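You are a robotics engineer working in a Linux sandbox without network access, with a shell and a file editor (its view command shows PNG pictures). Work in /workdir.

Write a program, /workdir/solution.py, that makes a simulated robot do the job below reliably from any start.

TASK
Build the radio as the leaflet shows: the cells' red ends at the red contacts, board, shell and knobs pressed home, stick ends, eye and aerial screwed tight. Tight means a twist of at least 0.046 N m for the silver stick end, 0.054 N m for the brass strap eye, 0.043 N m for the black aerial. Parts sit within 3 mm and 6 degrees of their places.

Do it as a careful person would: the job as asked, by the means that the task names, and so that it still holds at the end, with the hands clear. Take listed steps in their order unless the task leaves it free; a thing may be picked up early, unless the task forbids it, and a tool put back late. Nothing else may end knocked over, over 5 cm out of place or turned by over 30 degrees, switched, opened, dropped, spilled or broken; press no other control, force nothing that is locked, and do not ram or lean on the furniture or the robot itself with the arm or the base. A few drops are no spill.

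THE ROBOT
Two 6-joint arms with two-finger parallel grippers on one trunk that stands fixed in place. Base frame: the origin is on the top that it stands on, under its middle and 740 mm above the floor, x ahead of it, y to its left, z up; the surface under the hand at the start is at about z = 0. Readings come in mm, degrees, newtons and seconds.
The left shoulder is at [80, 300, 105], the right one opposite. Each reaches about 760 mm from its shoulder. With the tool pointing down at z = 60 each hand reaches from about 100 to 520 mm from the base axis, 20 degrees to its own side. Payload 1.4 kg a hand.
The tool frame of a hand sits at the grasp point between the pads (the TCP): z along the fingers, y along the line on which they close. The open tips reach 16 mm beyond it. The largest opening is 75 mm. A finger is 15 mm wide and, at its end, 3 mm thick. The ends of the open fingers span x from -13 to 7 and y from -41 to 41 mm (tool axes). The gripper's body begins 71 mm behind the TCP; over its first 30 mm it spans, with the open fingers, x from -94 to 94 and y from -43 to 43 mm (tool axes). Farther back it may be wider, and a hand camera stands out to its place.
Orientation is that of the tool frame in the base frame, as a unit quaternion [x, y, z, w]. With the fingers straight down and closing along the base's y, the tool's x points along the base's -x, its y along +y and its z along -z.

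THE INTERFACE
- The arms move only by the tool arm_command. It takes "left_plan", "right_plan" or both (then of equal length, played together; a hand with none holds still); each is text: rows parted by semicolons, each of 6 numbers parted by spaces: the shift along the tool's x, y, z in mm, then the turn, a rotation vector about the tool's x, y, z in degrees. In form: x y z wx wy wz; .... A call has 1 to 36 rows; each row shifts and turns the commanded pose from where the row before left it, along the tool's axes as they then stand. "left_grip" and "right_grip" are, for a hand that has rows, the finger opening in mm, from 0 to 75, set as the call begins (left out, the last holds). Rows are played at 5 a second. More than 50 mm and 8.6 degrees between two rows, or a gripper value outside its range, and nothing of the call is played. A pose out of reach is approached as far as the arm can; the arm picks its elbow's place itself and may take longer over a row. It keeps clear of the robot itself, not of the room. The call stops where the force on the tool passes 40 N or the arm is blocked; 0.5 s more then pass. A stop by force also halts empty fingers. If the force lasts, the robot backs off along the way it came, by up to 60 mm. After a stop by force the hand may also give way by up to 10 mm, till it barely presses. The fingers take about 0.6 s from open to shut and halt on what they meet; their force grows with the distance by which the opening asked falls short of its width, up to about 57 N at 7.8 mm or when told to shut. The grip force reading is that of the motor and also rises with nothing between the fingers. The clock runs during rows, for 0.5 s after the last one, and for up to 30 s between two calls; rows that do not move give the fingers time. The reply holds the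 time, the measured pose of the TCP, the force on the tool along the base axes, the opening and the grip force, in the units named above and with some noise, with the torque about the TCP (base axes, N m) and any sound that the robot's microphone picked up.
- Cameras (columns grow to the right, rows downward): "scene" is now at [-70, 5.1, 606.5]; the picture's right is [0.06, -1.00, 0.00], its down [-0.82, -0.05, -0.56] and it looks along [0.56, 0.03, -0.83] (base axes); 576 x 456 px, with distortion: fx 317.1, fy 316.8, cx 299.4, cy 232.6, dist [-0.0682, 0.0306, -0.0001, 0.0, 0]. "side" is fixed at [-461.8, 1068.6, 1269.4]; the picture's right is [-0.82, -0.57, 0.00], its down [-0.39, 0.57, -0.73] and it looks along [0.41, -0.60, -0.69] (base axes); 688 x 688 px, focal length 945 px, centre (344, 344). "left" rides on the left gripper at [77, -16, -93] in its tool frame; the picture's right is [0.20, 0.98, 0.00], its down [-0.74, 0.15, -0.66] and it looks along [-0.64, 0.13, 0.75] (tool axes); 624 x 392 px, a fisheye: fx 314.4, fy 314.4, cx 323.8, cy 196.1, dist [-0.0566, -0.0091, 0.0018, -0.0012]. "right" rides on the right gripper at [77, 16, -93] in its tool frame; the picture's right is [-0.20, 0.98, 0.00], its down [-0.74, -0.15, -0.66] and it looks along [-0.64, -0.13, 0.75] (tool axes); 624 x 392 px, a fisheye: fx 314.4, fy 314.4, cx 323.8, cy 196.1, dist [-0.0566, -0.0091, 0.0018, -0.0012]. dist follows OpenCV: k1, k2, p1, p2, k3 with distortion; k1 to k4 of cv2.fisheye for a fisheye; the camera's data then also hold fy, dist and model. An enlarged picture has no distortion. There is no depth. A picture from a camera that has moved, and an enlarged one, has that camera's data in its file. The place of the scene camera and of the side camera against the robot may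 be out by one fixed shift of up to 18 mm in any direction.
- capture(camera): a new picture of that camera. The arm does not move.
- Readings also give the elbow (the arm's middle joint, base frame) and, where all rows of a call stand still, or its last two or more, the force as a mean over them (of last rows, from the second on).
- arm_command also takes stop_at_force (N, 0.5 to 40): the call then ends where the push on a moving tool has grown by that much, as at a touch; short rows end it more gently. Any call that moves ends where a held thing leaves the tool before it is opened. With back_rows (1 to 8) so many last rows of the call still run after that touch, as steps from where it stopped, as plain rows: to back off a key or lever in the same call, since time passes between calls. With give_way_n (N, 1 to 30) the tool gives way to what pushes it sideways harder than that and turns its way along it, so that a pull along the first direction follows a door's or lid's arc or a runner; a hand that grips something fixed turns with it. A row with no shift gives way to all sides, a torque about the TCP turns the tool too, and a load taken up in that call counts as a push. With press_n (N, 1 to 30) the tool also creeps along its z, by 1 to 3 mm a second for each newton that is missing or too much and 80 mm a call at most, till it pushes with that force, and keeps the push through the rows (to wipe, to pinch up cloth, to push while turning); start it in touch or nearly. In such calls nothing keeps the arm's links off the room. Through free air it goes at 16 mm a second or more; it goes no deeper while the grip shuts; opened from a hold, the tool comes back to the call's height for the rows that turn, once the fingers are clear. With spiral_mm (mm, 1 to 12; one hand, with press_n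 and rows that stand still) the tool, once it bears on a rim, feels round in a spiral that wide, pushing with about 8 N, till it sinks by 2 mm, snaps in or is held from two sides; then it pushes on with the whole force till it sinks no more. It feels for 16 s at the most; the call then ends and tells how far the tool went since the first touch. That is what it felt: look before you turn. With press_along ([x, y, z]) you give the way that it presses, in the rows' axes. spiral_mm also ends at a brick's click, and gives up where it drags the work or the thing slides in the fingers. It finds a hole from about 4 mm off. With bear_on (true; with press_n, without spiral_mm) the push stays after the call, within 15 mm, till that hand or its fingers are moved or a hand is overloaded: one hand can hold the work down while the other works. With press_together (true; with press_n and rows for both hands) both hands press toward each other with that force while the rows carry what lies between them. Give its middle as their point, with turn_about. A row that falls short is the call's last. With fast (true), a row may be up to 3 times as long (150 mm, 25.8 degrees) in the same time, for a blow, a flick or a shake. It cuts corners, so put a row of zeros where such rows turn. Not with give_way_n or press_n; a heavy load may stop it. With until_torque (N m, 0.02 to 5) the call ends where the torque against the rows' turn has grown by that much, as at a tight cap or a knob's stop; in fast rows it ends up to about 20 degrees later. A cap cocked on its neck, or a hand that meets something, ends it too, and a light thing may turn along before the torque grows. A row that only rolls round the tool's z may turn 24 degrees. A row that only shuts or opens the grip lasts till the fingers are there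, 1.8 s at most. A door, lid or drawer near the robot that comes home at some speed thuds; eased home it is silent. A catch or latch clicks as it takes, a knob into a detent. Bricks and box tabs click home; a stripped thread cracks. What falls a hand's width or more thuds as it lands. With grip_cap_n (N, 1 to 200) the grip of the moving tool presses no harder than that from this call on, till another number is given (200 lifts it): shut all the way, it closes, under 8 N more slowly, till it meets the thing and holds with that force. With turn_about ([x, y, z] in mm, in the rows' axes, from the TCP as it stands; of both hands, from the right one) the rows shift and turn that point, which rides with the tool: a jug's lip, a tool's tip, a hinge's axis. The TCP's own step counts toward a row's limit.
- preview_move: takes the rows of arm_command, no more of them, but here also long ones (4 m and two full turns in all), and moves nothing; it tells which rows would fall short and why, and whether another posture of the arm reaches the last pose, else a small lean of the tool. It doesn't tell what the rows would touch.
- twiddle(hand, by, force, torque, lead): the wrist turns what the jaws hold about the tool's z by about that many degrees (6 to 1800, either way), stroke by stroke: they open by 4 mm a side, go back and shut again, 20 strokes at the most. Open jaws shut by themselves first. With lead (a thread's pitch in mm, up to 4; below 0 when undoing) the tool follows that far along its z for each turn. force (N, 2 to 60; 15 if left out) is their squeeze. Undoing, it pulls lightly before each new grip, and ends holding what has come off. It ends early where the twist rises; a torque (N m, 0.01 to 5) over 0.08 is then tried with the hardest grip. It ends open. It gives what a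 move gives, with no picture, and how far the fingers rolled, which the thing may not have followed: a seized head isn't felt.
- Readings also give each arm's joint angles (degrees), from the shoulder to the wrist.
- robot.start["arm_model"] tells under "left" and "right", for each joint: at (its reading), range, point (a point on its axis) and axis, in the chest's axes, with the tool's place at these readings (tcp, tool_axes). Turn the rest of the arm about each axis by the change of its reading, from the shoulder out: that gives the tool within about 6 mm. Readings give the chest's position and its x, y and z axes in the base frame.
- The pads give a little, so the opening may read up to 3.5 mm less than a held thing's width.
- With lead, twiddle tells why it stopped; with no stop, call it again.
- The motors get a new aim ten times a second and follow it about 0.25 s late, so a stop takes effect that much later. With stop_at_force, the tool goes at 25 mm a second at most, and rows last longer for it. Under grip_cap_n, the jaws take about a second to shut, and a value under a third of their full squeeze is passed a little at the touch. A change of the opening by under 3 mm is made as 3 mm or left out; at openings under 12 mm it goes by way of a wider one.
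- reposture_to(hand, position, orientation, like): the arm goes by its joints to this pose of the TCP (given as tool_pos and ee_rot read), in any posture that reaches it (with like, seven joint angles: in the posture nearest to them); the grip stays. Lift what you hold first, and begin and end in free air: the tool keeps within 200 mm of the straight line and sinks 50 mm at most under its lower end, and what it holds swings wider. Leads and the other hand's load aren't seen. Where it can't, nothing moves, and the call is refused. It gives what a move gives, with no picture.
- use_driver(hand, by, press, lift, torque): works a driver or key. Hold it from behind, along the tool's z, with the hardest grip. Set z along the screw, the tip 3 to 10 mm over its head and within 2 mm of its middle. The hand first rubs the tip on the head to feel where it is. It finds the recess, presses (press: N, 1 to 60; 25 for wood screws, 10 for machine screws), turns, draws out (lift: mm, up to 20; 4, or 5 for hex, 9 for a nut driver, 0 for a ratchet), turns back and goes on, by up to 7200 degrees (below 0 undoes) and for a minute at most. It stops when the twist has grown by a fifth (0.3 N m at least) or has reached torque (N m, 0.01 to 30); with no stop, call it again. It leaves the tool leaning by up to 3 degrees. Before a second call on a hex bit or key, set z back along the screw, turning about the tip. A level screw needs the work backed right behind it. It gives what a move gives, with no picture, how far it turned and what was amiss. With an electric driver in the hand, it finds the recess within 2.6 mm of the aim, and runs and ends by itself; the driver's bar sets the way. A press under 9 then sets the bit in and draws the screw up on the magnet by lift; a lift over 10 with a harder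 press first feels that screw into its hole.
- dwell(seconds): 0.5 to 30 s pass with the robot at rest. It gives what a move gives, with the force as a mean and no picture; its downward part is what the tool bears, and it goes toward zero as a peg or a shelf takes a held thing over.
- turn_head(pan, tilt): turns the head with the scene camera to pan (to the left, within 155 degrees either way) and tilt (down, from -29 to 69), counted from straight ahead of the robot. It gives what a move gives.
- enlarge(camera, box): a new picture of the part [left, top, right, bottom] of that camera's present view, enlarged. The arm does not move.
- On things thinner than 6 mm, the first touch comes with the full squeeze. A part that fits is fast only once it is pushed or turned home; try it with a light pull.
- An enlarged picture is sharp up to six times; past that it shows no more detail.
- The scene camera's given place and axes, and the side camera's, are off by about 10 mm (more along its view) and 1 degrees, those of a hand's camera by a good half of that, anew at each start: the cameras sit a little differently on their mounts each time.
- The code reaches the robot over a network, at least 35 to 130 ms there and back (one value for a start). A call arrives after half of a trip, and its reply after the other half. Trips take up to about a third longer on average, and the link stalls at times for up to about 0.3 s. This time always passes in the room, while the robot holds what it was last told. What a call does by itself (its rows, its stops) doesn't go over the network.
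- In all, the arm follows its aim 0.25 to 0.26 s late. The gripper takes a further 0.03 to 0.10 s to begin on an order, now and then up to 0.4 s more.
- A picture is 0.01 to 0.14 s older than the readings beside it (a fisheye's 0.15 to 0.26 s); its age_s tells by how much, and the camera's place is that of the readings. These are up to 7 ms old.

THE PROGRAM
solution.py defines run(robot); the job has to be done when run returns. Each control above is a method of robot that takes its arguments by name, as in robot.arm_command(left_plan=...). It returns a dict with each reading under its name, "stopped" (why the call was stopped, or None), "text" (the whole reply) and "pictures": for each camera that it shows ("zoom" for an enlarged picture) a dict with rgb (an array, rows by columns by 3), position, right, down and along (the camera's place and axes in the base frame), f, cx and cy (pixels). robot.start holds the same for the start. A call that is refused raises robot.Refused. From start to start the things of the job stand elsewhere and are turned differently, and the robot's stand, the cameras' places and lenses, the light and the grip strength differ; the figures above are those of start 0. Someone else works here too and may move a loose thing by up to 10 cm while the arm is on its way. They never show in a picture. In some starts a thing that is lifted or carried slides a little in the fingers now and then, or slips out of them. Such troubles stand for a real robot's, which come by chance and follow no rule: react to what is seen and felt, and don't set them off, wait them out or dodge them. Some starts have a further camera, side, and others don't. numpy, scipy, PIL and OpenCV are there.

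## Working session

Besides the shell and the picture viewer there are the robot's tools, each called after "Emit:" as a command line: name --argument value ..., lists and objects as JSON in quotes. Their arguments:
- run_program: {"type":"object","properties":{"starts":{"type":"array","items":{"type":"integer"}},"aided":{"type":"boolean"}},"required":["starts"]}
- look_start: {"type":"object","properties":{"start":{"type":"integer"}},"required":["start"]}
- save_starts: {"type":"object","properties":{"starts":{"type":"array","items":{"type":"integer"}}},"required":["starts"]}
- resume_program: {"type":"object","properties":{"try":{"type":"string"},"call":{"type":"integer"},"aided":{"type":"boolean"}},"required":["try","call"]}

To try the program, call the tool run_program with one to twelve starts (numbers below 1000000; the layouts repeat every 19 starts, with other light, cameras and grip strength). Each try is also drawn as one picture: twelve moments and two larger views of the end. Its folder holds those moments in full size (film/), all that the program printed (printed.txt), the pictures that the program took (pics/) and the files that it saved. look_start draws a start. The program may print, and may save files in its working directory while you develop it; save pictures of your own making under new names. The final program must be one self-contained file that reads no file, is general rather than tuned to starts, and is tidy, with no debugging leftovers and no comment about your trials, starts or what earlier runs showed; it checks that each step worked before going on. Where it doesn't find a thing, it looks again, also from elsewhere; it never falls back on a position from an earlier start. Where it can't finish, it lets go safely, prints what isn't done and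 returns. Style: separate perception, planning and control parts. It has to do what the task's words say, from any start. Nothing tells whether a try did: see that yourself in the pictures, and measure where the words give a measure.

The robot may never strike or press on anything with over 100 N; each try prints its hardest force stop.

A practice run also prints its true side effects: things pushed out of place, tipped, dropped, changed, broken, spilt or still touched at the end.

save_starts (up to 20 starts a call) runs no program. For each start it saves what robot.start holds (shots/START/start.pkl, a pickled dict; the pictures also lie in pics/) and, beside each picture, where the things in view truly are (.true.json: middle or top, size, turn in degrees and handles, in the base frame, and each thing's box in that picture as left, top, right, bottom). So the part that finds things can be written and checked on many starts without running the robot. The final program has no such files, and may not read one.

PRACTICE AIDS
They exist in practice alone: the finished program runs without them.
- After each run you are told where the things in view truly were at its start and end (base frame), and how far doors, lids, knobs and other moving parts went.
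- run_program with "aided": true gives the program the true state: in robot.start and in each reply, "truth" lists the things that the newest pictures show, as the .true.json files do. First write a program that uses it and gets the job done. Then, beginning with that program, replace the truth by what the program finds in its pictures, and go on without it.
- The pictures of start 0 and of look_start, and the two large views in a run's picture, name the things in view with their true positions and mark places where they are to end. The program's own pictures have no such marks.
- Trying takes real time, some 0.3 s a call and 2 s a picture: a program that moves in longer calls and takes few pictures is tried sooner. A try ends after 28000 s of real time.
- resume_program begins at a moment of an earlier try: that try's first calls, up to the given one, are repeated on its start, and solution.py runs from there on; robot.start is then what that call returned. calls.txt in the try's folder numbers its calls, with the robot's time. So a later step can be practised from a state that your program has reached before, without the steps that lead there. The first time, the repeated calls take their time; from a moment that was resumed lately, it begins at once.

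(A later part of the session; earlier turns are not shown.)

```bash
cd /workdir; cat src/n_skills.py src/o_job.py
```

```text
# ======================================================================
# Control: skills
# ======================================================================

GRIP_FORCE = 45.0
SCREW_GRIP = 20.0
TIGHT = 1.5  # a thread is tightened to so many times the twist that is asked
SEEN = 0.33  # the least score at which a part counts as seen


@dataclass
class Load:
    """A part in a hand."""
    part: Part
    hand: Hand
    T: np.ndarray  # its pose in the tool's frame
    width: float   # the opening that the fingers read on it
    planned: Grasp

    @property
    def grasp(self):
        """The grasp as it has turned out."""
        T = nearest_twin(self.part.kind.spins, self.T, inverse(self.planned.T))
        return replace(self.planned, T=inverse(T))

    @property
    def has_shifted(self):
        change = step_between(self.planned.T, self.grasp.T)
        return norm(change[:3]) > 3 or norm(change[3:]) > 5


class Builder:
    def __init__(self, robot):
        self.rig = Rig(robot)
        self.bench = None
        self.load = None
        self.barred = []

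    # ---- getting about

    def park(self, hand):
        """Folds the arm back, out of the way of the other and of the scene camera."""
        if hand.parked:
            return
        swing = 0 if hand.arm.side == 'right' else -20
        ready, folded = np.array([swing, -5, 95, 62, 90, 0.0]), np.array([swing, -35, 95, 45, 90, 100.0])
        stretches = [between(hand.joints, ready)]
        if self.bench:
            stretches = self.route(hand, hand.arm.forward(ready), hand.width)
        hand.follow(stretches[:-1] + [np.vstack([stretches[-1], between(ready, folded)])])
        hand.parked = True

    def call_out(self, arm):
        """The hand of this arm, with the other one parked."""
        for other in self.rig.hands:
            if other is not arm:
                self.park(self.rig.hands[other])
        return self.rig.hands[arm]

    def route(self, hand, goal, opening):
        load = None
        if self.load:
            shape = self.load.part.kind.shape
            load = apply(self.load.T, np.vstack([shape.edges[::len(shape.edges) // 80 + 1, :3], shape.corners()[::4]]))
        stretches = plan_route(hand.arm, hand.T, goal, self.bench.heights(), opening, load)
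        if stretches is None:
            raise Setback('there is no clear way')
        return stretches

    def travel(self, hand, goal, opening=None):
        hand.follow(self.route(hand, goal, hand.width if opening is None else opening), opening)

    # ---- getting to know the arms

    def find_bench(self):
        rig = self.rig
        guess = pose((290, 115, MAT_TOP), rot_z(-90))
        picture = rig.scene_picture(guess[:3, 3], 330)
        fit = find_radio(picture, guess, 200, range(-24, 25, 6), 1.5)
        picture = rig.scene_picture(fit.T[:3, 3], 150)
        fit = find_radio(picture, fit.T, 15, (-2, 0, 2), 1.5)
        if fit.support < 0.5:
            raise Setback('the back shell is not in sight')
        self.scene_from_radio = inverse(fit.T) @ rig.scene_camera
        rig.calibration.rough_radio = pose(np.r_[fit.T[:2, 3], MAT_TOP], rot_z(heading(fit.T[:, 0])))
        self.bench = Bench(list(rig.hands), rig.calibration.radio)

    def calibrate(self, arm, views=7):
        hand, calibration, heights = self.call_out(arm), self.rig.calibration, self.bench.heights()
        postures = calibration_postures(arm, calibration, heights)
        slopes = calibration.slopes(arm, postures)
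        hand.follow([between(hand.joints, np.array([10, -5, 95, 62, 90, 0.0]))])
        self.sight_fingers(hand)
        good = 0
        for _ in range(3 * views):
            worth = calibration.doubt(slopes) - np.abs(postures - hand.joints).max(axis=1) / 150
            k = worth.argmax()
            stretches = plan_route(arm, hand.T, arm.forward(postures[k]), heights, 75)
            postures, slopes = np.delete(postures, k, 0), np.delete(slopes, k, 0)
            if stretches is None:
                continue
            hand.follow(stretches)
            picture = hand.picture(calibration.radio[:3, 3], 135 if good else 170)
            fit = find_radio(picture, calibration.radio, 45 if good < 3 else 15, (-5, -2.5, 0, 2.5, 5), 3 if good < 3 else 1)
            if fit.support > 0.55:
                calibration.add_view(arm, picture.read, picture.T, fit)
                good += 1
            if good == views:
                self.bench.radio = calibration.radio
                return
        raise Setback(f'the {arm.side} hand cannot make out the back shell')

    def sight_fingers(self, hand):
        calibration, pictures, openings = self.rig.calibration, [], []
        for opening in (24, 75):
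            hand.grip(opening)
            hand.play([np.zeros(6)])
            picture = hand.picture(apply(hand.T, (-5, 0, -10)), 30 + opening / 2)
            picture.T = calibration.stated_mounts[hand.arm]
            pictures.append(picture)
            openings.append(round(2 * hand.width) / 2)
        for fit in find_fingers(pictures, openings):
            if fit.support > 0.5:
                calibration.add_view(hand.arm, None, pictures[0].T, fit)

    # ---- taking a part

    def look_at(self, hand, part, reach=12.0):
        kind, centre = part.kind, apply(part.T, part.kind.middle)
        picture = hand.picture(centre, kind.radius + reach + 8)
        hiders = self.bench.hiders(picture, centre, kind.radius, without=part)
        ground = self.bench.heights(without=part)
        sighting = fit_resting(picture, kind, part.T, ground, hiders)
        if sighting.score < 0.65 or not part.sure:
            sighting = best_of(kind, [sighting, locate(picture, kind, centre, reach, ground, hiders)])
        if sighting.score < SEEN:
            part.T = None
            raise Setback(f'the {kind.name} is not where it was')
        part.T, part.sure = sighting.T, True

    def line_up(self, part, seat):
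        """Brings a hand over the part, looking and planning until both agree. Returns the leg to make."""
        near = None
        for _ in range(8):
            leg = plan_leg(part, self.bench.seat_pose(part.kind, seat), self.bench, self.barred, near)
            if leg is None:
                raise Setback(f'no hand can get the {part.kind.name} to its seat')
            hand, hover = self.call_out(leg.arm), stepped(leg.take, np.r_[0, 0, -HOVER, 0, 0, 0])
            miss = step_between(hand.T, hover)
            if near and norm(miss[:3]) < 7 and norm(miss[3:]) < 9:
                return leg
            self.travel(hand, hover, min(75, leg.grasp.width + 24))
            self.look_at(hand, part)
            near = leg.arm, leg.take
        raise Setback(f'the hand does not come to rest over the {part.kind.name}')

    def take(self, part, leg):
        hand, width = self.rig.hands[leg.arm], leg.grasp.width
        back = -leg.take[:3, 2]
        hand.ease_to(shifted(leg.take, 24 * back), width + 2 * TAKE_GAP)
        hand.ease_to(shifted(leg.take, 4 * back))
        hand.ease_to(leg.take)
        hand.settle_at(leg.take, (1.3, 1.0), back)
        planned, actual = inverse(leg.take) @ part.T, inverse(hand.T) @ part.T
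        hand.grip(0, grip_cap_n=GRIP_FORCE)
        if not width - 4.5 < hand.width < width + 1.5:
            hand.grip(width + 2 * TAKE_GAP)
            self.back_off(hand)
            raise Setback(f'the fingers did not close on the {part.kind.name}')
        self.load = Load(part, hand, shifted(planned, (actual - planned)[:3, 3] * (1, 0, 1)), hand.width, leg.grasp)
        part.T = None
        self.look_at_load(tolerances=(5, 5, 0.4))
        hand.go_straight(shifted(hand.T, LIFT * Z))

    def look_at_load(self, radius=0.0, tolerances=(0.4, 0.4, 2)):
        """Measures how the part lies in the fingers. Returns the picture."""
        load, kind = self.load, self.load.part.kind
        if load.hand.width < load.width - 3:
            self.load = None
            raise Setback(f'the {kind.name} has slipped out')
        picture = load.hand.picture(apply(load.hand.T @ load.T, kind.middle), max(kind.radius + 8, radius))
        sighting = fit_held(picture, kind, picture.tool @ load.T, tolerances)
        if sighting.score > SEEN:
            load.T = inverse(picture.tool) @ sighting.T
        return picture

    def tool_for(self, T, like):
        """The tool's pose that brings the load to pose T, turned as near as can be like the other pose."""
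        return nearest_twin(self.load.part.kind.spins, T, like @ self.load.T) @ inverse(self.load.T)

    def let_go(self):
        load, self.load = self.load, None
        load.part.T = load.hand.T @ load.T
        load.hand.grip(load.planned.width + 2 * RELEASE_GAP)

    def back_off(self, hand):
        """Draws the open hand back from a part, as far as the arm reaches."""
        postures = hand.line_to(stepped(hand.T, np.r_[0, 0, -HOVER, 0, 0, 0]))[0]
        hand.follow([postures[:max(2, np.argmin(np.r_[joint_margin(postures) > 1, False]))]], pace=15)

    # ---- putting it down

    def set_down(self, seat, put=None):
        """Sets the load on the table, with the tool at this pose if the load is still held as planned."""
        load = self.load
        hand, part = load.hand, load.part
        if put is None or load.has_shifted:
            put = plan_put(part.kind, hand.T @ load.T, hand.arm, load.grasp, self.bench.seat_pose(part.kind, seat),
                           self.bench, self.barred)
        self.travel(hand, shifted(put, LIFT * Z))
        self.look_at_load()
        points = underside(part.kind.shape, put @ load.T)
        drop = (points[:, 2] - self.bench.heights().floor(points)).min()
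        hand.ease_to(shifted(put, (4 - drop) * Z))
        hand.ease_to(shifted(put, -drop * Z))
        self.let_go()
        part.T = come_to_rest(part.kind, part.T, self.bench.heights(without=part))
        self.back_off(hand)

    # ---- building it in

    def sight_radio(self, picture, point, without=None):
        """The radio's pose as this picture shows it around a point."""
        bench, hiders = self.bench, list(picture.hiders)
        if self.load:
            hiders.append((self.load.part.kind.shape, picture.tool @ self.load.T, -0.3))
        if without:
            hiders.append((without.kind.shape, without.T, -0.3))
        shape = Shape(1.5).add(BACK)
        for part in bench.placed(without):
            if part.seat is not None:
                shape.add(part.kind.shape, inverse(bench.radio) @ part.T)
        anchor = pose(apply(inverse(bench.radio), point))
        T = bench.radio @ anchor
        fit = fit_shape([picture], Shape(1.2).add(shape, inverse(anchor)), T, belief(T, (1.5, 1.5, 0.7), 0.25, 0.4),
                        [hiders], (3, 1.5, 0.8))
        return fit.T @ inverse(anchor) if fit.support > 0.4 and fit.length > 60 else bench.radio

    def sight_home(self, seat, like):
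        """Looks at the load and the radio. Returns the tool's pose at which the load would be home."""
        kind = self.load.part.kind
        radio = self.sight_radio(self.look_at_load(55), self.bench.seat_pose(kind, seat)[:3, 3])
        return self.tool_for(radio @ kind.seats[seat], like)

    def aim(self, seat, home, nudge):
        """Brings the load, by sight, to just over its guides. Returns the tool's pose at which it would be home."""
        load = self.load
        hand, kind = load.hand, load.part.kind
        home = self.sight_home(seat, home)
        if load.has_shifted and Access([hand.arm], kind, [home @ load.T], self.bench.heights(), 'seat',
                                       grasps=[load.grasp]).costs.min() == np.inf:
            raise Setback(f'the {kind.name} has shifted too far in the fingers')
        hand.ease_to(shifted(home, nudge + (kind.entry + 5) * Z))
        for _ in range(5):
            hand.approach(shifted(home, nudge + (kind.entry + 2.5) * Z), Z, free=True)
            home = self.sight_home(seat, home)
            miss = step_between(shifted(home, nudge) @ load.T, hand.T @ load.T)
            if norm(((home @ load.T)[:3, :3] @ miss[:3])[:2]) < 0.5 and norm(miss[3:]) < 0.9:
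                break
        return home

    def enter(self, home):
        """Lowers the load into its guides as far as it slides by itself, feeling for them if it is caught."""
        hand, kind = self.load.hand, self.load.part.kind
        met = hand.feel_to(shifted(hand.T, (home[2, 3] - hand.T[2, 3] + kind.stop - 2) * Z), 6)
        if hand.T[2, 3] - home[2, 3] > (kind.entry + kind.stop) / 2:
            met = hand.press(9, 0.4, spiral_mm=6)
        if met:
            hand.ease_off()

    def insert(self, seat, put):
        """Carries the load to its seat and gets it into its guides."""
        load = self.load
        hand, kind = load.hand, load.part.kind
        home, nudge = self.tool_for(self.bench.seat_pose(kind, seat), put), np.zeros(3)
        self.travel(hand, shifted(home, (kind.entry + LIFT) * Z))
        self.rig.heard = ''
        for _ in range(3):
            home = self.aim(seat, home, nudge)
            self.enter(home)
            home = self.sight_home(seat, home)
            wanted, actual = home @ load.T, hand.T @ load.T
            gap = (apply(actual, kind.middle) - apply(wanted, kind.middle))[2]
            raised = np.cross(Z, turn_vector(actual[:3, :3] @ wanted[:3, :3].T))  # toward its higher side
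            if 'snap' in self.rig.heard or gap < (kind.entry + kind.stop) / 2 and norm(raised) < 4:
                return
            nudge -= 0.8 * unit(raised) * (norm(raised) > 2)
            hand.go_straight(shifted(hand.T, (kind.entry + 8 - gap + kind.radius * np.radians(norm(raised))) * Z))
        raise Setback(f'the {kind.name} does not go into its guides')

    def press_home(self, hand):
        """Pushes ever harder until a snap is heard."""
        for force in (10, 16, 23, 30, 30):
            if 'snap' not in self.rig.heard:
                hand.press(force, 1.2)
        hand.ease_off()

    def push_down(self, hand, part):
        """Presses a part home with the shut fingertips."""
        top = apply(part.T, part.kind.crown) + TIP * Z
        R = turn_onto(hand.T[:3, 2], -Z) @ hand.T[:3, :3]
        self.travel(hand, pose(top + (part.kind.entry + 10) * Z, R), 0)
        hand.feel_to(pose(top - Z, R), 6)
        self.press_home(hand)

    def start_thread(self):
        """Gives the load its first turn on the thread, under a light push. Returns the angle."""
        hand, kind = self.load.hand, self.load.part.kind
        axis = (hand.T @ self.load.T)[:3, 3]
        postures, here = circling(hand.arm, hand.T, axis, self.bench.heights(), self.load.planned.width)
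        if len(postures) - here < 50 and here > 4:
            hand.twist(postures[here::-1], 2 * TIGHT * kind.torque)
            here = 0
        angle, _ = hand.twist(postures[here:], TIGHT * kind.torque, **hand.pushing(4))
        hand.ease_off()
        return angle

    def tighten(self, hand, part, axis, angle):
        """Screws a part on, stroke by stroke, until its twist has twice in a row risen over what is asked."""
        kind, opening = part.kind, part.kind.holds[0].width + 2 * TAKE_GAP
        stroke = screwing_stroke(hand.arm, kind, pose(np.r_[axis[:2], part.T[2, 3]]), self.bench.heights(without=part))
        if len(stroke) < 10:
            raise Setback(f'there is no room to turn the {kind.name}')
        grip, stops = SCREW_GRIP, 0
        while angle < 3 * THREAD_TURN:
            here = np.abs(stroke[:, 5] - hand.joints[5]).argmin()
            hand.play(hand.rows([stroke[here::-1]], 42), opening)
            hand.grip(0, grip_cap_n=grip)
            turned, tight = hand.twist(stroke, TIGHT * kind.torque)
            hand.grip(opening)
            angle += max(turned, 20)
            stops = stops + 1 if tight and (not stops or turned < 25) else int(tight)
            if stops == 2:
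                return
            if angle > 1.3 * THREAD_TURN:
                grip = min(GRIP_FORCE, grip + 8)
        raise Setback(f'the {kind.name} does not get tight')

    def fasten(self, seat):
        """Makes the inserted load fast as its kind asks, lets go of it and checks it."""
        hand, part, kind = self.load.hand, self.load.part, self.load.part.kind
        if kind.fastening == 'press' and not kind.spare:
            self.press_home(hand)
        angle = self.start_thread() if kind.fastening == 'screw' else 0
        self.let_go()
        axis = part.T[:3, 3]
        part.T, part.seat = self.bench.seat_pose(kind, seat), seat
        if kind.fastening == 'screw':
            self.tighten(hand, part, axis, angle)
        self.back_off(hand)
        if kind.fastening == 'press' and 'snap' not in self.rig.heard:
            self.push_down(hand, part)
            self.back_off(hand)
        self.check(hand, part)

    def check(self, hand, part):
        kind = part.kind
        picture = hand.picture(apply(part.T, kind.middle), max(kind.radius + 8, 50))
        hiders = self.bench.hiders(picture, apply(part.T, kind.middle), kind.radius, without=part)
        T = self.sight_radio(picture, part.T[:3, 3], part) @ inverse(self.bench.radio) @ part.T
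        fit = fit_shape([picture], kind.shape, T, belief(T, (0.3, 0.3, 4), 1.5, 1), [hiders], (5, 2.5, 1))
        return step_between(T, fit.T), fit.support


# ======================================================================
# The job
# ======================================================================

def build_in(builder, kind, seat):
    part = [p for p in builder.bench.parts if p.kind is kind and p.seat is None][0]
    for _ in range(5):
        leg = builder.line_up(part, seat)
        builder.take(part, leg)
        if leg.last:
            builder.insert(seat, leg.put)
            return builder.fasten(seat)
        builder.set_down(seat, leg.put)


def run(robot):
    builder = Builder(robot)
    for hand in builder.rig.hands.values():
        builder.park(hand)
    builder.find_bench()
    for arm in builder.rig.hands:
        builder.calibrate(arm)
    builder.survey()
    for kind in LEAFLET_ORDER:
        for seat in range(len(kind.seats)):
            build_in(builder, kind, seat)
```

```bash
cd /workdir; for f in dev/build.py dev/harness.py dev/hooks.py dev/aid.py dev/x1.py dev/x4.py dev/x5.py dev/truth.py dev/fake.py dev/lib.py dev/tr.sh dev/lk.py tmp/s1.py tmp/v2.py; do echo "### $f"; cat $f; done
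```

```text
### dev/build.py
import sys,glob
s=''.join(open(f).read() for f in sorted(glob.glob('/workdir/src/*.py')))
if sys.argv[1]!='final':
    args=sys.argv[2:]
    for a in [a for a in args if a.endswith('.pkl')]:
        s+='\nSAVED = '+repr(open(a,'rb').read())+'\nSTART = '+repr(open(a.split('state/')[0]+'start.pkl','rb').read())+'\n'
    hooks=''.join(open(f'/workdir/dev/{f}.py').read()+'\n' for f in ['truth']+[a for a in args if not a.endswith('.pkl')]+['hooks'])
    s+='\nHOOKS = '+repr(hooks)+'\n'+open('/workdir/dev/harness.py').read()
open('/workdir/solution.py','w').write(s); compile(s,'solution.py','exec'); print(s.count('\n'),'lines')
### dev/harness.py


# ---------------- development harness ----------------
import pickle, time, os, traceback
np.set_printoptions(precision=2, suppress=True, linewidth=200)
TRACE = open('trace.txt', 'w'); STATE = dict(n=0, pics=0, t0=time.time(), depth=0, builder=None, truth=None, t=0)
def note(*a):
    print(f'[{STATE["n"]:4d} {STATE["t"]:6.1f}]' + ' ' * STATE['depth'], *a, file=TRACE, flush=True)
SKIP = ('stops so far', 'stopped in row', 't:', 'left_', 'right_', 'chest', 'head pan', 'left joints allow', 'right joints allow')
def slim(d): return {**d, 'pictures': {k: {**v, 'rgb': np.zeros(v['rgb'].shape[:2] + (0,), np.uint8)} for k, v in d['pictures'].items()}}
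class Spy:
    def __init__(s, r): s.r = r; s.start = pickle.loads(START) if 'START' in G else r.start; pickle.dump(slim(s.start), open('start.pkl', 'wb')); s.Refused = r.Refused; STATE['truth'] = r.start.get('truth')
    def __getattr__(s, name):
        def f(**k):
            STATE['n'] += 1
            try: r = getattr(s.r, name)(**k)
            except s.r.Refused as e: note('REFUSED', name, e); raise
            STATE['t'] = r.get('t', STATE['t'])
            if r.get('truth'): STATE['truth'] = r['truth']
            if name in ('enlarge', 'capture'): STATE['data'] = r['pictures']; return r
            h = k.get('hand') or ('left' if 'left_plan' in k else 'right')
            extra = ' | '.join(l for l in r['text'].split('\n') if not l.startswith(SKIP))
            opts = {a: (round(v, 2) if isinstance(v, float) else v) for a, v in k.items() if not a.endswith('plan') and a != 'press_along'}
            if name == 'preview_move' or h + '_tool_pos' not in r: note(' .', name, extra); return r
            b = STATE['builder']; p = pose(r[h + '_tool_pos'], Rotation.from_quat(r[h + '_ee_rot']).as_matrix())
            T = p
            if b: hd = list(b.rig.hands.values())[h == 'right']; q = hd.ideal.backward(p); T = hd.arm.forward(q + hd.arm.sag(q))
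            note(' .', h[0], name[:7], k.get(h + '_plan', ';').count(';') + 1, opts or '', T[:3, 3], 'F', r[h + '_force'], *(['M', r[h + '_torque'], 'roll', r[h + '_joint angles'][-1]] if 'until_torque' in k or STATE.get('M') else []), 'w', r[h + '_width'], r[h + '_gripper_force'], r['stopped'] or '', extra)
            return r
        return f
def shot(pic, items, text, hiders=()):
    STATE['pics'] += 1; im = np.clip(255 * (pic.rgb / 255.) ** (1 / 1.3), 0, 255).astype(np.uint8)
    for k, (sh, T) in enumerate(items):
        for p in Outline(pic, sh, T, hiders, limit=2000).pixels:
            cv2.circle(im, tuple(np.round(p * 16).astype(int)), 9, [(255, 0, 255), (0, 255, 255), (255, 255, 0)][k % 3], -1, cv2.LINE_AA, 4)
    for c, w in (((0, 0, 0), 4), ((255, 255, 0), 1)): cv2.putText(im, f'{STATE["n"]} {text}', (3, 20), 0, .7, c, w)
    os.makedirs('look', exist_ok=True); cv2.imwrite(f'look/{STATE["n"]:04d}_{STATE["pics"]:03d}.jpg', im[..., ::-1])
def keep(tag, pic, **more):
    os.makedirs('keep', exist_ok=True)
    d = dict(tag=tag, jpg=cv2.imencode('.jpg', pic.rgb, [1, 97])[1], f=pic.f, centre=pic.centre, T=pic.T, tool=getattr(pic, 'tool', None), read=getattr(pic, 'read', None), truth=STATE['truth'], n=STATE['n'], **more)
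    b = STATE['builder']
    if b and b.bench: d.update(radio=b.bench.radio, parts=[(p.kind.name, p.T, p.seat) for p in b.bench.parts], widths=[h.width for h in b.rig.hands.values()])
    pickle.dump(d, open(f'keep/{STATE["n"]:04d}_{tag}.pkl', 'wb'))
def after(owner, name):
    def deco(g):
        f = owner[name] if isinstance(owner, dict) else getattr(owner, name)
        def w(*a, **k):
            r = f(*a, **k); g(r, *a, **k); return r
        owner.__setitem__(name, w) if isinstance(owner, dict) else setattr(owner, name, w)
    return deco
def traced(cls, name):
    f = getattr(cls, name)
    def w(s, *a, **k):
        note(name, *[x.kind.name if isinstance(x, Part) else x.name if isinstance(x, Kind) else x for x in a if isinstance(x, (Part, Kind, int))]); STATE['depth'] += 1
        try: return f(s, *a, **k)
        except Setback as e: note('SETBACK', name, e); raise
        finally: STATE['depth'] -= 1
    setattr(cls, name, w)
def off_truth(kind, T):
    c = apply(STATE.get('to_true', np.eye(4)) @ T, kind.middle); d = [c - t['centre'] for t in STATE['truth'] or [] if kind.name in t['name']]
    return min(d, key=norm).round(1) if d else None
G = globals()
exec(HOOKS)
_run = run
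def run(robot):
    _init = Builder.__init__
    def init(s, r): _init(s, r); STATE['builder'] = s
    Builder.__init__ = init
    try: (G.get('dev_run') or _run)(Spy(robot))
    except Exception: note(traceback.format_exc()); print(traceback.format_exc()[-700:])
    print('real', round(time.time() - STATE['t0']), 'cpu', round(time.process_time()))
### dev/hooks.py
for _n in ('park','find_bench','calibrate','line_up','take','set_down','insert','aim','enter','survey','press_home','start_thread','tighten','push_down','fasten','recover'):
    if hasattr(Builder,_n): traced(Builder,_n)
@after(G,'find_radio')
def _(r,pic,guess,*a): note('radio fit',round(r.support,2),step_between(guess,r.T)); shot(pic,[(BACK,r.T)],f'radio {r.support:.2f}',pic.hiders); keep('radio',pic,fit=(r.T,r.support,r.information))
@after(G,'find_fingers')
def _(r,pics,ws):
    for f,p,w in zip(r,pics,ws): note('fingers',w,round(f.support,2),step_between(np.eye(4),f.T)); shot(p,[(finger_shape(w),f.T)],f'fingers {f.support:.2f}'); keep(f'fingers{int(w)}',p,fit=(f.T,f.support,f.information),w=w)
@after(Builder,'calibrate')
def _(r,b,arm,*a):
    c=b.rig.calibration; note('cal',c.values[c._places(arm)].ravel(),'radio',c.radio[:3,3],round(heading(c.radio[:,0]),2))
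    note('resid',np.array([step_between(c._expected(a,rd),seen) for a,rd,seen,_ in c.views if a is arm and rd is not None]).std(0))
    pickle.dump(dict(mounts=[c.stated_mounts[a] for a in c.arms],rough=c.rough_radio,values=c.values,views=[(c.arms.index(v[0]),)+v[1:4] for v in c.views],scene=b.scene_from_radio),open('cal.pkl','wb'))
_pic=Hand.picture
def _p(s,*a):
    STATE['pic']=_pic(s,*a); return STATE['pic']
Hand.picture=_p
_look=Builder.look_at
def _l(b,hand,part,*a):
    T0=part.T
    try: return _look(b,hand,part,*a)
    finally:
        pic=STATE['pic']; K=part.kind; keep('look',pic,kind=K.name,T0=T0,T1=part.T)
        if part.T is None: shot(pic,[(K.shape,T0)],'LOST',pic.hiders)
        else:
            f=fit_shape([pic],K.shape,part.T,belief(part.T,.01,.01),[pic.hiders],(1,)); s=judge(pic,K,f,pic.hiders).score
            note('saw',K.name,round(s,2),apply(part.T,K.middle).round(1),'up',part.T[2,:3],'vs truth',off_truth(K,part.T)); shot(pic,[(K.shape,part.T)],f'look {s:.2f}',pic.hiders)
Builder.look_at=_l
@after(G,'fit_held')
def _(r,pic,K,T,tol):
    tool,hiders=pic.tool,pic.hiders; note('held',K.name,round(r.score,2),'moved',tool[:3,:3].T@(apply(r.T,K.middle)-apply(T,K.middle)),step_between(T,r.T)[3:],'vs truth',off_truth(K,r.T)); shot(pic,[(K.shape,r.T)],f'held {r.score:.2f}',hiders); keep('held',pic,kind=K.name,T0=T,T1=r.T)
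@after(Builder,'sight_radio')
def _(r,b,pic,point,*a):
    note('radio seen off by',apply(r@inverse(b.bench.radio),point)-point,step_between(b.bench.radio,r)[3:]); STATE['radio']=r
@after(Builder,'check')
def _(r,b,hand,part):
    note('check',part.kind.name,r,'seat vs truth',off_truth(part.kind,part.T)); pic=STATE['pic']; T=STATE['radio']@inverse(b.bench.radio)@part.T
    shot(pic,[(part.kind.shape,T)],'check',pic.hiders); keep('check',pic,kind=part.kind.name,T1=T)
@after(G,'plan_leg')
def _(r,part,*a):
    note('leg',r and f'{r.arm.side} slant {r.grasp.slant} last {r.last} cost {r.cost:.1f} take {r.take[:3,3].round()} put {r.put[:3,3].round()} q {r.arm.backward(r.take).round()}')

def store(b):
    os.makedirs('state',exist_ok=True); c=b.rig.calibration
    d=dict(mounts=list(c.stated_mounts.values()),rough=c.rough_radio,values=c.values,cov=c.covariance,views=[(c.arms.index(v[0]),)+v[1:] for v in c.views],scene=b.scene_from_radio,radio=b.bench.radio,
           parts=[(p.T,p.seat,p.sure) for p in b.bench.parts],parked=[h.parked for h in b.rig.hands.values()],to_true=STATE.get('to_true'),n=STATE['n'],readings={k:v for k,v in b.rig.readings.items() if k not in('pictures','truth')},
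           leaflet=b.bench.leaflet[1],lenses=[h.lens.__dict__ for h in b.rig.hands.values()]+[b.rig.scene_lens.__dict__],cam=b.rig.scene_camera)
    pickle.dump(d,open(f'state/{STATE["n"]:04d}.pkl','wb'))
def restore(b):
    d=pickle.loads(SAVED); c=b.rig.calibration; c.stated_mounts=dict(zip(c.arms,d['mounts'])); c.rough_radio=d['rough']; c._adopt(d['values']); c.covariance=d['cov']; c.views=[(c.arms[v[0]],)+v[1:] for v in d['views']]
    b.scene_from_radio=d['scene']; b.bench=Bench(c.arms,d['radio']); b.rig.readings=d['readings']; STATE['n']=d['n']; b.rig.scene_camera=d['cam']
    if d['to_true'] is not None: STATE['to_true']=d['to_true']
    for p,v in zip(b.bench.parts,d['parts']): p.T,p.seat,p.sure=v
    for h,v in zip(b.rig.hands.values(),d['parked']): h.parked=v

@after(Hand,'twist')
def _(r,*a,**k): note('twist',r)
### dev/aid.py
def _survey(b):
    for h in b.rig.hands.values(): b.park(h)
    b.rig.call('capture',camera='scene'); tr=STATE['truth']
    if 'to_true' not in STATE:
        t=bench_from_truth(tr); note('true radio',t.radio[:3,3],'est',b.bench.radio[:3,3]); STATE['to_true']=t.radio@inverse(b.bench.radio)
    for t in tr:
        K=[k for k in LEAFLET_ORDER if k.name in t['name']][0]; T=inverse(STATE['to_true'])@truth_pose(K,t); ps=[p for p in b.bench.parts if p.kind is K]
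        if any(p.T is not None and norm(apply(p.T,K.middle)-apply(T,K.middle))<12 for p in ps): continue
        for p in ps:
            if p.T is None: p.T=T; p.sure=False; break
Builder.survey=_survey
### dev/x1.py
def dev_run(robot):
    b=Builder(robot)
    if G.get('SAVED'): restore(b)
    else:
        for hand in b.rig.hands.values(): b.park(hand)
        b.find_bench()
        for arm in b.rig.hands: b.calibrate(arm)
        b.survey()
    for kind in LEAFLET_ORDER:
        for seat in range(len(kind.seats)):
            for attempt in range(3):
                if any(p.kind is kind and p.seat==seat for p in b.bench.parts): break
                store(b)
                try: build_in(b,kind,seat)
                except Setback as e:
                    print(STATE['n'],kind.name,e)
                    if b.load: return
                    b.survey()
### dev/x4.py
_aim=Builder.aim
def _a(b,seat,home,nudge):
    k=b.load.part.kind; first=STATE.get('aimed') is not b.load; STATE['aimed']=b.load
    off=np.array([1.5,1.3,0]) if first and (k is KNOB and seat==1 or k is STICK_END) else 0
    return _aim(b,seat,home,nudge+off)
Builder.aim=_a
_t=Builder.tighten
def _tt(b,hand,part,axis,angle):
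    _t(b,hand,part,axis,angle)
    if abs(b.bench.radio[1,3]-140)>25: return
    kind=part.kind; opening=kind.holds[0].width+10
    stroke=screwing_stroke(hand.arm,kind,pose(np.r_[axis[:2],part.T[2,3]]),b.bench.heights(without=part))
    for grip in (8,14,20,30,45,200):
        here=np.abs(stroke[:,5]-hand.joints[5]).argmin(); hand.play(hand.rows([stroke[here::-1]],42),opening); hand.grip(0,grip_cap_n=grip)
        for tq in (.05,.08,.12,.18,.27,.4,.6,1.):
            here=np.abs(stroke[:,5]-hand.joints[5]).argmin(); turned,stop=hand.twist(stroke[here:here+21],tq); note('TEST',kind.name,grip,tq,round(turned,1),stop,b.rig.heard)
            if not stop or 'crack' in b.rig.heard: break
        hand.grip(opening)
        if 'crack' in b.rig.heard: break
Builder.tighten=_tt
def dev_run(robot):
    b=Builder(robot)
    for hand in b.rig.hands.values(): b.park(hand)
    b.find_bench()
    for arm in b.rig.hands: b.calibrate(arm)
    b.survey()
    for kind,seat in [(EYE,0),(KNOB,0),(KNOB,1),(RED_GIMBAL,0),(STICK_END,0),(MODULE,0),(AERIAL,0)]:
        for attempt in range(2):
            if any(p.kind is kind and p.seat==seat for p in b.bench.parts): break
            store(b)
            try: build_in(b,kind,seat)
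            except Setback as e:
                print(STATE['n'],kind.name,e)
                if b.load:
                    b.load.hand.go_straight(shifted(b.load.hand.T,20*Z)); b.set_down(seat)
                b.survey()
### dev/x5.py
def dev_run(robot):
    rig=Rig(robot); h=list(rig.hands.values())[0]; A=h.ideal; log=[]
    def q(): return A.backward(h.read_pose)
    cmd=[None]
    def jog(dqs,tag,**k):
        c=q(); rows=[]
        for dq in dqs: rows.append(step_between(A.forward(c),A.forward(c+dq))); c=c+dq
        r=h.play(rows,**k); cmd[0]=cmd[0]+np.sum(dqs,axis=0); log.append((tag,cmd[0].copy(),q(),r['t'],r['left_force'],r['left_torque'],r['left_joint angles']))
    T=pose((330,200,110),rot_z(-45)@DOWN); h.go_straight(T); h.play([np.zeros(6)]*3); cmd[0]=q()
    E=np.eye(6); O=np.zeros(6)
    for j in range(5):
        st=.04 if j==0 else .08
        for way,n in ((1,16),(-1,26),(1,10)):
            for i in range(n): jog([way*st*E[j]],f'step{j}')
    for j in (1,3,4,0):
        for size in (.6,.3,-.9,-.3,-.15,.9,.15,.15):
            jog([size*E[j]*(.5 if j==0 else 1)],f'jump{j}'); jog([O],f'wait{j}')
    D=np.array([.5,1,1,1,1,1]); rng=np.random.default_rng(1)
    for per in (1,2):
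        for rep in range(6):
            jog([rng.uniform(-1.5,1.5,6)]+[O],'kick')
            amps=np.linspace(1.6 if per==1 else 1.0,.15,12); path=[O]+[D*a*(-1)**i for i,a in enumerate(amps)]+[O]
            jog([(b-a)/per for a,b in zip(path,path[1:]) for _ in range(per)],f'dither{per}')
    for n in (1,4,12):
        for rep in range(6):
            jog([-1.2*D,O],'back'); jog([1.2*D/n]*n+[O],f'ramp{n}')
    pickle.dump(log,open('log.pkl','wb'))
### dev/truth.py
def layout_truth(s):
    import json,glob
    T={}
    for f in sorted(glob.glob(f'/workdir/shots/{s}/pics/*.true.json')):
        d=json.load(open(f)); d=d if isinstance(d,list) else d.get('things',d)
        for t in d: T[(t['name'],tuple(t['centre']))]=t
    return list(T.values())
def truth_pose(K,t):
    yaw,tilt=t['yaw'],t['tilt']
    if K is CELL: R=rot_z(yaw)@rot_y(90)
    else: R=rot_z(yaw)@rot_y(tilt if tilt>30 else 0)
    T=pose(np.array(t['centre'])-R@K.middle,R); low=apply(T,K.corners)[:,2].min()
    return shifted(T,-min(low,0)*Z)
def bench_from_truth(tr):
    a=[t for t in tr if 'aerial' in t['name']][0]['centre']; b=Bench([Arm(s,np.array(Calibration.USUAL_ERRORS)) for s in ('left','right')],pose([a[0]-140,a[1]+150,8.],rot_z(-90)))
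    for t in tr:
        K=[k for k in LEAFLET_ORDER if k.name in t['name']][0]; p=[p for p in b.parts if p.kind is K and p.T is None][0]; p.T=truth_pose(K,t)
    return b
### dev/fake.py
"""kinematic stand-in, to catch plain errors: python dev/fake.py LAYOUT"""
exec(open("/workdir/dev/lib.py").read())
exec(open('/workdir/dev/truth.py').read())
import pickle,time
L=int(sys.argv[1]); start=pickle.load(open(f'/workdir/shots/{L}/start.pkl','rb'))
class Fake:
    class Refused(Exception): pass
    def __init__(s):
        s.start=start; s.r={k:v for k,v in start.items() if k!='pictures'}; s.n=0; s.t=0; s.turn=0
    def reply(s,**k): s.n+=1; return {**s.r,'stopped':None,'text':'','pictures':{},**k}
    def arm_command(s,**k):
        stop=None; text=''
        for side in ('left','right'):
            if side+'_plan' not in k: continue
            T=pose(s.r[side+'_tool_pos'],Rotation.from_quat(s.r[side+'_ee_rot']).as_matrix()); rows=[np.array(r.split(),float) for r in k[side+'_plan'].split(';')]
            assert len(rows)<=36; s.t+=.2*len(rows)+.6
            for r in rows:
                assert norm(r[:3])<=50 and norm(r[3:])<=8.6,r
                T=stepped(T,r)
                if joint_margin(Arm(side).backward(T))<0: print('out of reach',side); text='out of reach'; break
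                if 'until_torque' in k:
                    s.turn+=r[5]
                    if s.turn>1080: stop='torque'; break
            s.r[side+'_tool_pos']=T[:3,3]; s.r[side+'_ee_rot']=Rotation.from_matrix(T[:3,:3]).as_quat()
            if side+'_grip' in k: s.r[side+'_width']=max(k[side+'_grip'],WIDTH[0] if 'grip_cap_n' in k else 0)
        if k.get('press_n',0)>=16: text='heard: snap'
        return s.reply(stopped=stop,text=text)
    def enlarge(s,camera,box):
        assert box[2]-box[0]>4 and box[3]-box[1]>4,box
        d=dict(start['pictures'][camera])
        if camera!='scene':
            h=[h for h in b.rig.hands.values() if h.arm.side==camera][0]; T=h.read_pose@b.rig.calibration.stated_mounts[h.arm]
            d.update(position=T[:3,3],right=T[:3,0],down=T[:3,1],along=T[:3,2])
        s.n+=1; return dict(text='',stopped=None,pictures={'zoom':d})
    def preview_move(s,**k): return dict(text='',stopped=None)
WIDTH=[0]
fit_resting=lambda p,k,T,*a: Sighting(T,.9);  locate=lambda *a: Sighting(np.eye(4),0.); fit_held=lambda p,k,T,*a: Sighting(T,.9)
fit_shape=lambda p,s,T,*a,**k: Fit(T,.9,100,np.eye(6))
judge=lambda p,k,f,*a: Sighting(f.T,.9); locate=lambda p,k,near,*a: Sighting(pose(near),0.)
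R=Fake(); b=Builder(R); b.bench=bench_from_truth(layout_truth(L)); b.bench.arms=list(b.rig.hands); b.rig.calibration.rough_radio=b.bench.radio
_take=Builder.take
def take(s,part,leg): WIDTH[0]=leg.grasp.width; R.turn=0; print('   leg',leg.arm.side,leg.grasp.slant,leg.last,round(leg.cost,1)); return _take(s,part,leg)
Builder.take=take
for kind in LEAFLET_ORDER:
    for seat in range(len(kind.seats)):
        t=time.time(); print(kind.name,R.n,round(R.t))
        try: build_in(b,kind,seat)
        except Setback as e:
            print('SETBACK',e); p=[p for p in b.bench.parts if p.kind is kind and p.seat is None][0]; p.T,p.seat=b.bench.seat_pose(kind,seat),seat; b.load=None
print(R.n,R.t)
### dev/lib.py
import glob,sys,os
sys.path.insert(0,'/workdir/dev')
for _f in sorted(glob.glob('/workdir/src/*.py')): exec(compile(open(_f).read(),_f,'exec'))
from show import load,tile
np.set_printoptions(precision=2,suppress=True,linewidth=170)
def overlay(pic,items,gain=1.4,up=1,hiders=()):
    im=np.clip(255*(pic.rgb/255.)**(1/gain),0,255).astype(np.uint8)
    if up!=1: im=cv2.resize(im,None,fx=up,fy=up,interpolation=cv2.INTER_CUBIC)
    for k,(sh,T) in enumerate(items):
        o=Outline(pic,sh,T,hiders,limit=9000)
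        for p in o.pixels: cv2.circle(im,tuple(np.round(((p+.5)*up-.5)*16).astype(int)),10,[(255,0,255),(0,255,255),(255,255,0),(255,0,0)][k%4],-1,cv2.LINE_AA,4)
    return im
def rectify(pic,T,z,half=(100,90),res=8,centre=(0,0)):
    u=np.arange(-half[0]*res,half[0]*res)/res+centre[0]; v=-np.arange(-half[1]*res,half[1]*res)/res+centre[1]
    U,V=np.meshgrid(u,v); px=pic.project(apply(T,np.stack([U,V,U*0+z],-1)))
    return pic.sample(pic.rgb,px)
def grid(im,half,res,centre=(0,0),step=10,gain=1.5):
    im=np.clip(255*(im/255.)**(1/gain),0,255).astype(np.uint8); o=im.copy()
    for a in range(-200,201,step):
        x=int((a-centre[0]+half[0])*res); y=int((half[1]-a+centre[1])*res)
        cv2.line(o,(x,0),(x,9999),(255,255,0),1); cv2.line(o,(0,y),(9999,y),(255,255,0),1)
    o=cv2.addWeighted(im,.75,o,.25,0)
    for a in range(-200,201,step):
        x=int((a-centre[0]+half[0])*res); y=int((half[1]-a+centre[1])*res)
        cv2.putText(o,str(a),(x+1,12),0,.4,(255,255,255)); cv2.putText(o,str(a),(1,y-2),0,.4,(255,255,255))
    return o
def bundle(pics,poses,model,p,free,hiders=None,group=None,reaches=(2,1.5,1,.7,.5),sig=1.0,prior=None,verbose=True,args=None,priors=None,exp=None):
    """joint fit of shape parameters and one pose per picture"""
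    p=dict(p); p0=dict(p); poses=list(poses); n=len(free); exp=exp or list(poses); args=args or [()]*len(pics); group=group or list(range(len(pics)))
    for reach in reaches:
        M={a:(model(p,*a),[model({**p,k:p[k]+1e-3},*a) for k in free]) for a in set(args)}
        outs=[]; S=[]
        for i,pic in enumerate(pics):
            sh,pert=M[args[i]]; T=poses[group[i]]; o=Outline(pic,sh,T,hiders[i] if hiders else (),limit=3000).search(reach); eye=apply(inverse(T),pic.eye); outs.append(o)
            base=sh.edges_from(eye)[0]; D=[]
            for q in pert:
                e=q.edges_from(eye)[0]; D.append((e-base)[o.chosen]/1e-3 if e.shape==base.shape else 0*o.points)
            S.append(np.array(D))
        dp=np.zeros(n); P0=[o.points.copy() for o in outs]
        for spread in reach*np.array([.5,.35,.25,.2,.15,.15]):
            N=n+6*len(poses); H=np.zeros((N,N)); g=np.zeros(N)
            H[:n,:n]=np.eye(n)/sig**2; g[:n]=-(np.array([p[k]-p0[k] for k in free])+dp)/sig**2
            for i,o in enumerate(outs):
                Si=S[i]; o.points=P0[i]+np.tensordot(dp,Si,1); i=group[i]; m,J=o.misses(poses[i]); v=o.votes(m,spread); v/=v.sum(1,keepdims=True)+.25; v*=(o.spacing/5/o.blur(max(spread/2,.12))**2)[:,None]
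                JJ=np.c_[np.einsum('knj,nj->nk',Si,J[:,:3]),J]; ix=np.r_[np.arange(n),n+6*i+np.arange(6)]
                H[np.ix_(ix,ix)]+=(JJ.T*v.sum(1))@JJ; g[ix]+=JJ.T@(v*m).sum(1)
                Pr=(priors[i] if priors else belief(exp[i],*(prior or (8,4))))/group.count(i); H[np.ix_(ix[n:],ix[n:])]+=Pr; g[ix[n:]]-=Pr@step_between(exp[i],poses[i])
            d=np.linalg.solve(H,g); dp+=d[:n]; poses=[stepped(T,d[n+6*i:n+6*i+6]) for i,T in enumerate(poses)]
        for k,v in zip(free,dp): p[k]+=v
    sd=np.sqrt(np.diag(np.linalg.inv(H)))[:n]
    if verbose:
        print('  '.join(f'{k}={p[k]:.2f}({s:.2f})' for k,s in zip(free,sd)))
        print('support',np.array([o.votes(o.misses(T)[0],.25).max(1).mean() for o,T in zip(outs,[poses[g] for g in group])]))
    return p,poses
def kind_named(name): return [k for k in LEAFLET_ORDER if k.name in name][0]
def crop(pic,items,size=300,gain=1.4,pad=.58,centre=None,r=None,hiders=()):
    if centre is None:
        px=pic.project(apply(items[0][1],items[0][0].corners())); c=(px.min(0)+px.max(0))/2; r=np.ptp(px,axis=0).max()*pad
    else: c=pic.project(centre); r=r*pic.scale(centre)
    k=size/2/r; im=np.clip(255*(pic.rgb/255.)**(1/gain),0,255).astype(np.uint8)
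    out=cv2.warpAffine(im,np.array([[k,0,size/2-k*c[0]],[0,k,size/2-k*c[1]]]),(size,size),flags=cv2.INTER_CUBIC)
    for j,(sh,T) in enumerate(items):
        o=Outline(pic,sh,T,hiders,limit=9000)
        for p in (o.pixels-c)*k+size/2: cv2.circle(out,tuple(np.round(p*16).astype(int)),7,[(255,0,255),(0,255,255),(255,255,0)][j%3],-1,cv2.LINE_AA,4)
    return out
def label(im,text):
    for i,t in enumerate(text.split('\n')): cv2.putText(im,t,(2,12+13*i),0,.42,(0,0,0),3); cv2.putText(im,t,(2,12+13*i),0,.42,(255,255,0))
    return im

import pickle
def kept(path):
    d=pickle.load(open(path,'rb')); rgb=cv2.imdecode(d['jpg'],1); pic=Picture(dict(rgb=rgb,f=d['f'],cx=d['centre'][0],cy=d['centre'][1]),d['T']); pic.tool=d['tool']; pic.read=d['read']; d['pic']=pic
    return d
def bench_of(d):
    b=Bench([Arm('left'),Arm('right')],d['radio'])
    for p,(n,T,s) in zip(b.parts,d['parts']): p.T,p.seat=T,s
    return b
def kept_hand(f):
    d=kept(f); side=0 if norm(d['tool'][:3,3]-Arm('left').forward(d['read'])[:3,3])<40 else 1
    d['pic'].hiders=[(finger_shape(round(2*d['widths'][side])/2),d['tool'],-.4)]; d['bench']=bench_of(d); return d
### dev/tr.sh
#!/bin/bash
# tr.sh RUNDIR FROM TO [all]
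awk -v a=$2 -v b=$3 '{n=substr($0,2,4)+0} n>=a && n<=b' runs/$1/trace.txt | sed -E 's/ ?\|? ?stops so far: [0-9]+, the hardest at [0-9]+ N//; s/\(the readings are from after the stop\); the commanded pose is now the measured one//g; s/\| stopped in row.*//' | grep -v "\] *park$" | { if [ -z "$4" ]; then grep -v " \. . arm_com [0-9]*  \[[^]]*\] F \[[^]]*\] w [0-9.]* [-0-9.]* *$" | grep -v "{'[a-z]*_grip': [0-9.]*} \[[^]]*\] F \[[^]]*\] w [0-9.]* [-0-9.]* *$"; else cat; fi; } | sed 's/np.float64//; s/array//; s/  */ /g' | cut -c1-${W:-230}
### dev/lk.py
import sys,glob,cv2,numpy as np
sys.path.insert(0,'/workdir/dev')
from show import tile
run=sys.argv[1]; cols=int(sys.argv[2]); size=int(sys.argv[3]); ims=[]
for a in sys.argv[4:]:
    r=run
    if ':' in a: r,a=a.split(':')
    lo,hi=(a.split('-')*2)[:2]
    for f in sorted(glob.glob(f'/workdir/runs/{r}/look/*.jpg')):
        if int(lo)<=int(f.split('/')[-1][:4])<=int(hi): ims.append(cv2.imread(f)[...,::-1])
tile(ims,cols,size=size); print(len(ims))
### tmp/s1.py
exec(open('/workdir/dev/lib.py').read())
exec(open('/workdir/dev/truth.py').read())
import time
from multiprocessing import Pool
def setup(s):
    L=load(9,s); tr=layout_truth(s%19); true=bench_from_truth(tr); bench=Bench(true.arms,true.radio)
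    pj=Picture(L['SJ']['pic']); fit=find_radio(pj,bench.radio,40,(-4,-2,0,2,4),1.5)
    cam=bench.radio@inverse(fit.T)@pj.T
    pics=[Picture(L[f'S{i}']['pic'],cam) for i in range(8)]+[Picture(L['SJ']['pic'],cam)]
    T=bench.radio; f=fit_shape(pics,Shape(3.0).add(MAT).add(BACK),T,belief(T,5,1),None,(8,4,2))
    cam=bench.radio@inverse(f.T)@cam
    for p in pics: p.T=cam; p.hiders=[(a.shape(np.array([0,-35,95,45,90,0.])),np.eye(4),0.) for a in bench.arms]
    return true,bench,pics,step_between(T,f.T),f.support
def job(s):
    t0=time.time(); true,bench,pics,st,sup=setup(s); out=[f'{s}']; n=[0]
    bench.leaflet=(LEAFLET_STAND,pickle.load(open('tmp/leaf.pkl','rb'))[s])
    def view(p,r): n[0]+=1; return max(pics,key=lambda q:min(np.r_[q.project(p),q.size-q.project(p)].min()/q.scale(p),r)+q.scale(p))
    bench.search(view,pics); ims=[]
    for part in bench.parts:
        kind=part.kind
        if part.T is None: out.append(kind.name+' MISSING'); continue
        c=apply(part.T,kind.middle); q=min([q for q in true.parts if q.kind is kind],key=lambda q:norm(c-apply(q.T,kind.middle))); d=norm(c-apply(q.T,kind.middle)); tilt=angle_between(part.T[:3,2],q.T[:3,2])
        if d>3 or tilt>20: out.append(f'{kind.name} {d:.0f} {tilt:.0f}'); ims.append(label(crop(view(c,30),[(kind.shape,part.T)],200,centre=c,r=kind.radius*1.5+5),f'{s} {d:.0f} {tilt:.0f}'))
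    return ' | '.join(out)+f' {n} {time.time()-t0:.0f}s',ims
if __name__=='__main__':
    I=[]
    for r,ims in Pool(2).imap(job,[int(a) for a in sys.argv[1:]] or (22,30,36,25,45,31,33,24)): print(r,flush=True); I+=ims
    tile(I,8)
### tmp/v2.py
exec(open('/workdir/dev/lib.py').read())
import json,time,pickle
from multiprocessing import Pool
exec(open('/workdir/dev/truth.py').read())
def job(s):
    bench=bench_from_truth(layout_truth(s)); out=[]; t0=time.time(); legs=0
    for kind in LEAFLET_ORDER:
        for i,part in enumerate([p for p in bench.parts if p.kind is kind]):
            seat=bench.seat_pose(kind,i); txt=''
            for n in range(5):
                leg=plan_leg(part,seat,bench,[])
                if leg is None: txt+=' NONE'; break
                hov=stepped(leg.take,np.r_[0,0,-HOVER,0,0,0]); home=leg.arm.forward(np.array([0,0,100,70,90,0.]))
                r1=plan_route(leg.arm,home,hov,bench.heights(),min(75,leg.grasp.width+24))
                r2=plan_route(leg.arm,shifted(leg.take,LIFT*Z),shifted(leg.put,(LIFT+kind.entry*leg.last)*Z),bench.heights(part),leg.grasp.width,apply(inverse(leg.grasp.T),kind.corners))
                txt+=f' {leg.arm.side[0]}{leg.grasp.slant}'+(f':{leg.cost:.0f}' if n==0 else '')+('!1' if r1 is None else '')+('!2' if r2 is None else ''); legs+=1
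                if leg.last: break
                T=leg.put@inverse(leg.grasp.T); up=max(kind.rests,key=lambda u:unit(u)@T[2,:3]) if kind.spins or abs(T[2,2])>.8 else T[2,:3]*[1,1,0]
                R=turn_onto(T[:3,:3]@up,Z)@T[:3,:3]; c=apply(T,kind.middle); c[2]=bench.heights(part).floor(c[None])[0]-((kind.corners-kind.middle)@R[2]).min(); part.T=pose(c-R@kind.middle,R)
            part.T=seat; part.seat=i; out.append(kind.name.split()[-1][:4]+txt)
    return f'{s} legs {legs} {time.time()-t0:.0f}s: '+'|'.join(out)
for r in Pool(2).imap(job,[int(a) for a in sys.argv[1:]] or range(19)): print(r,flush=True)
```

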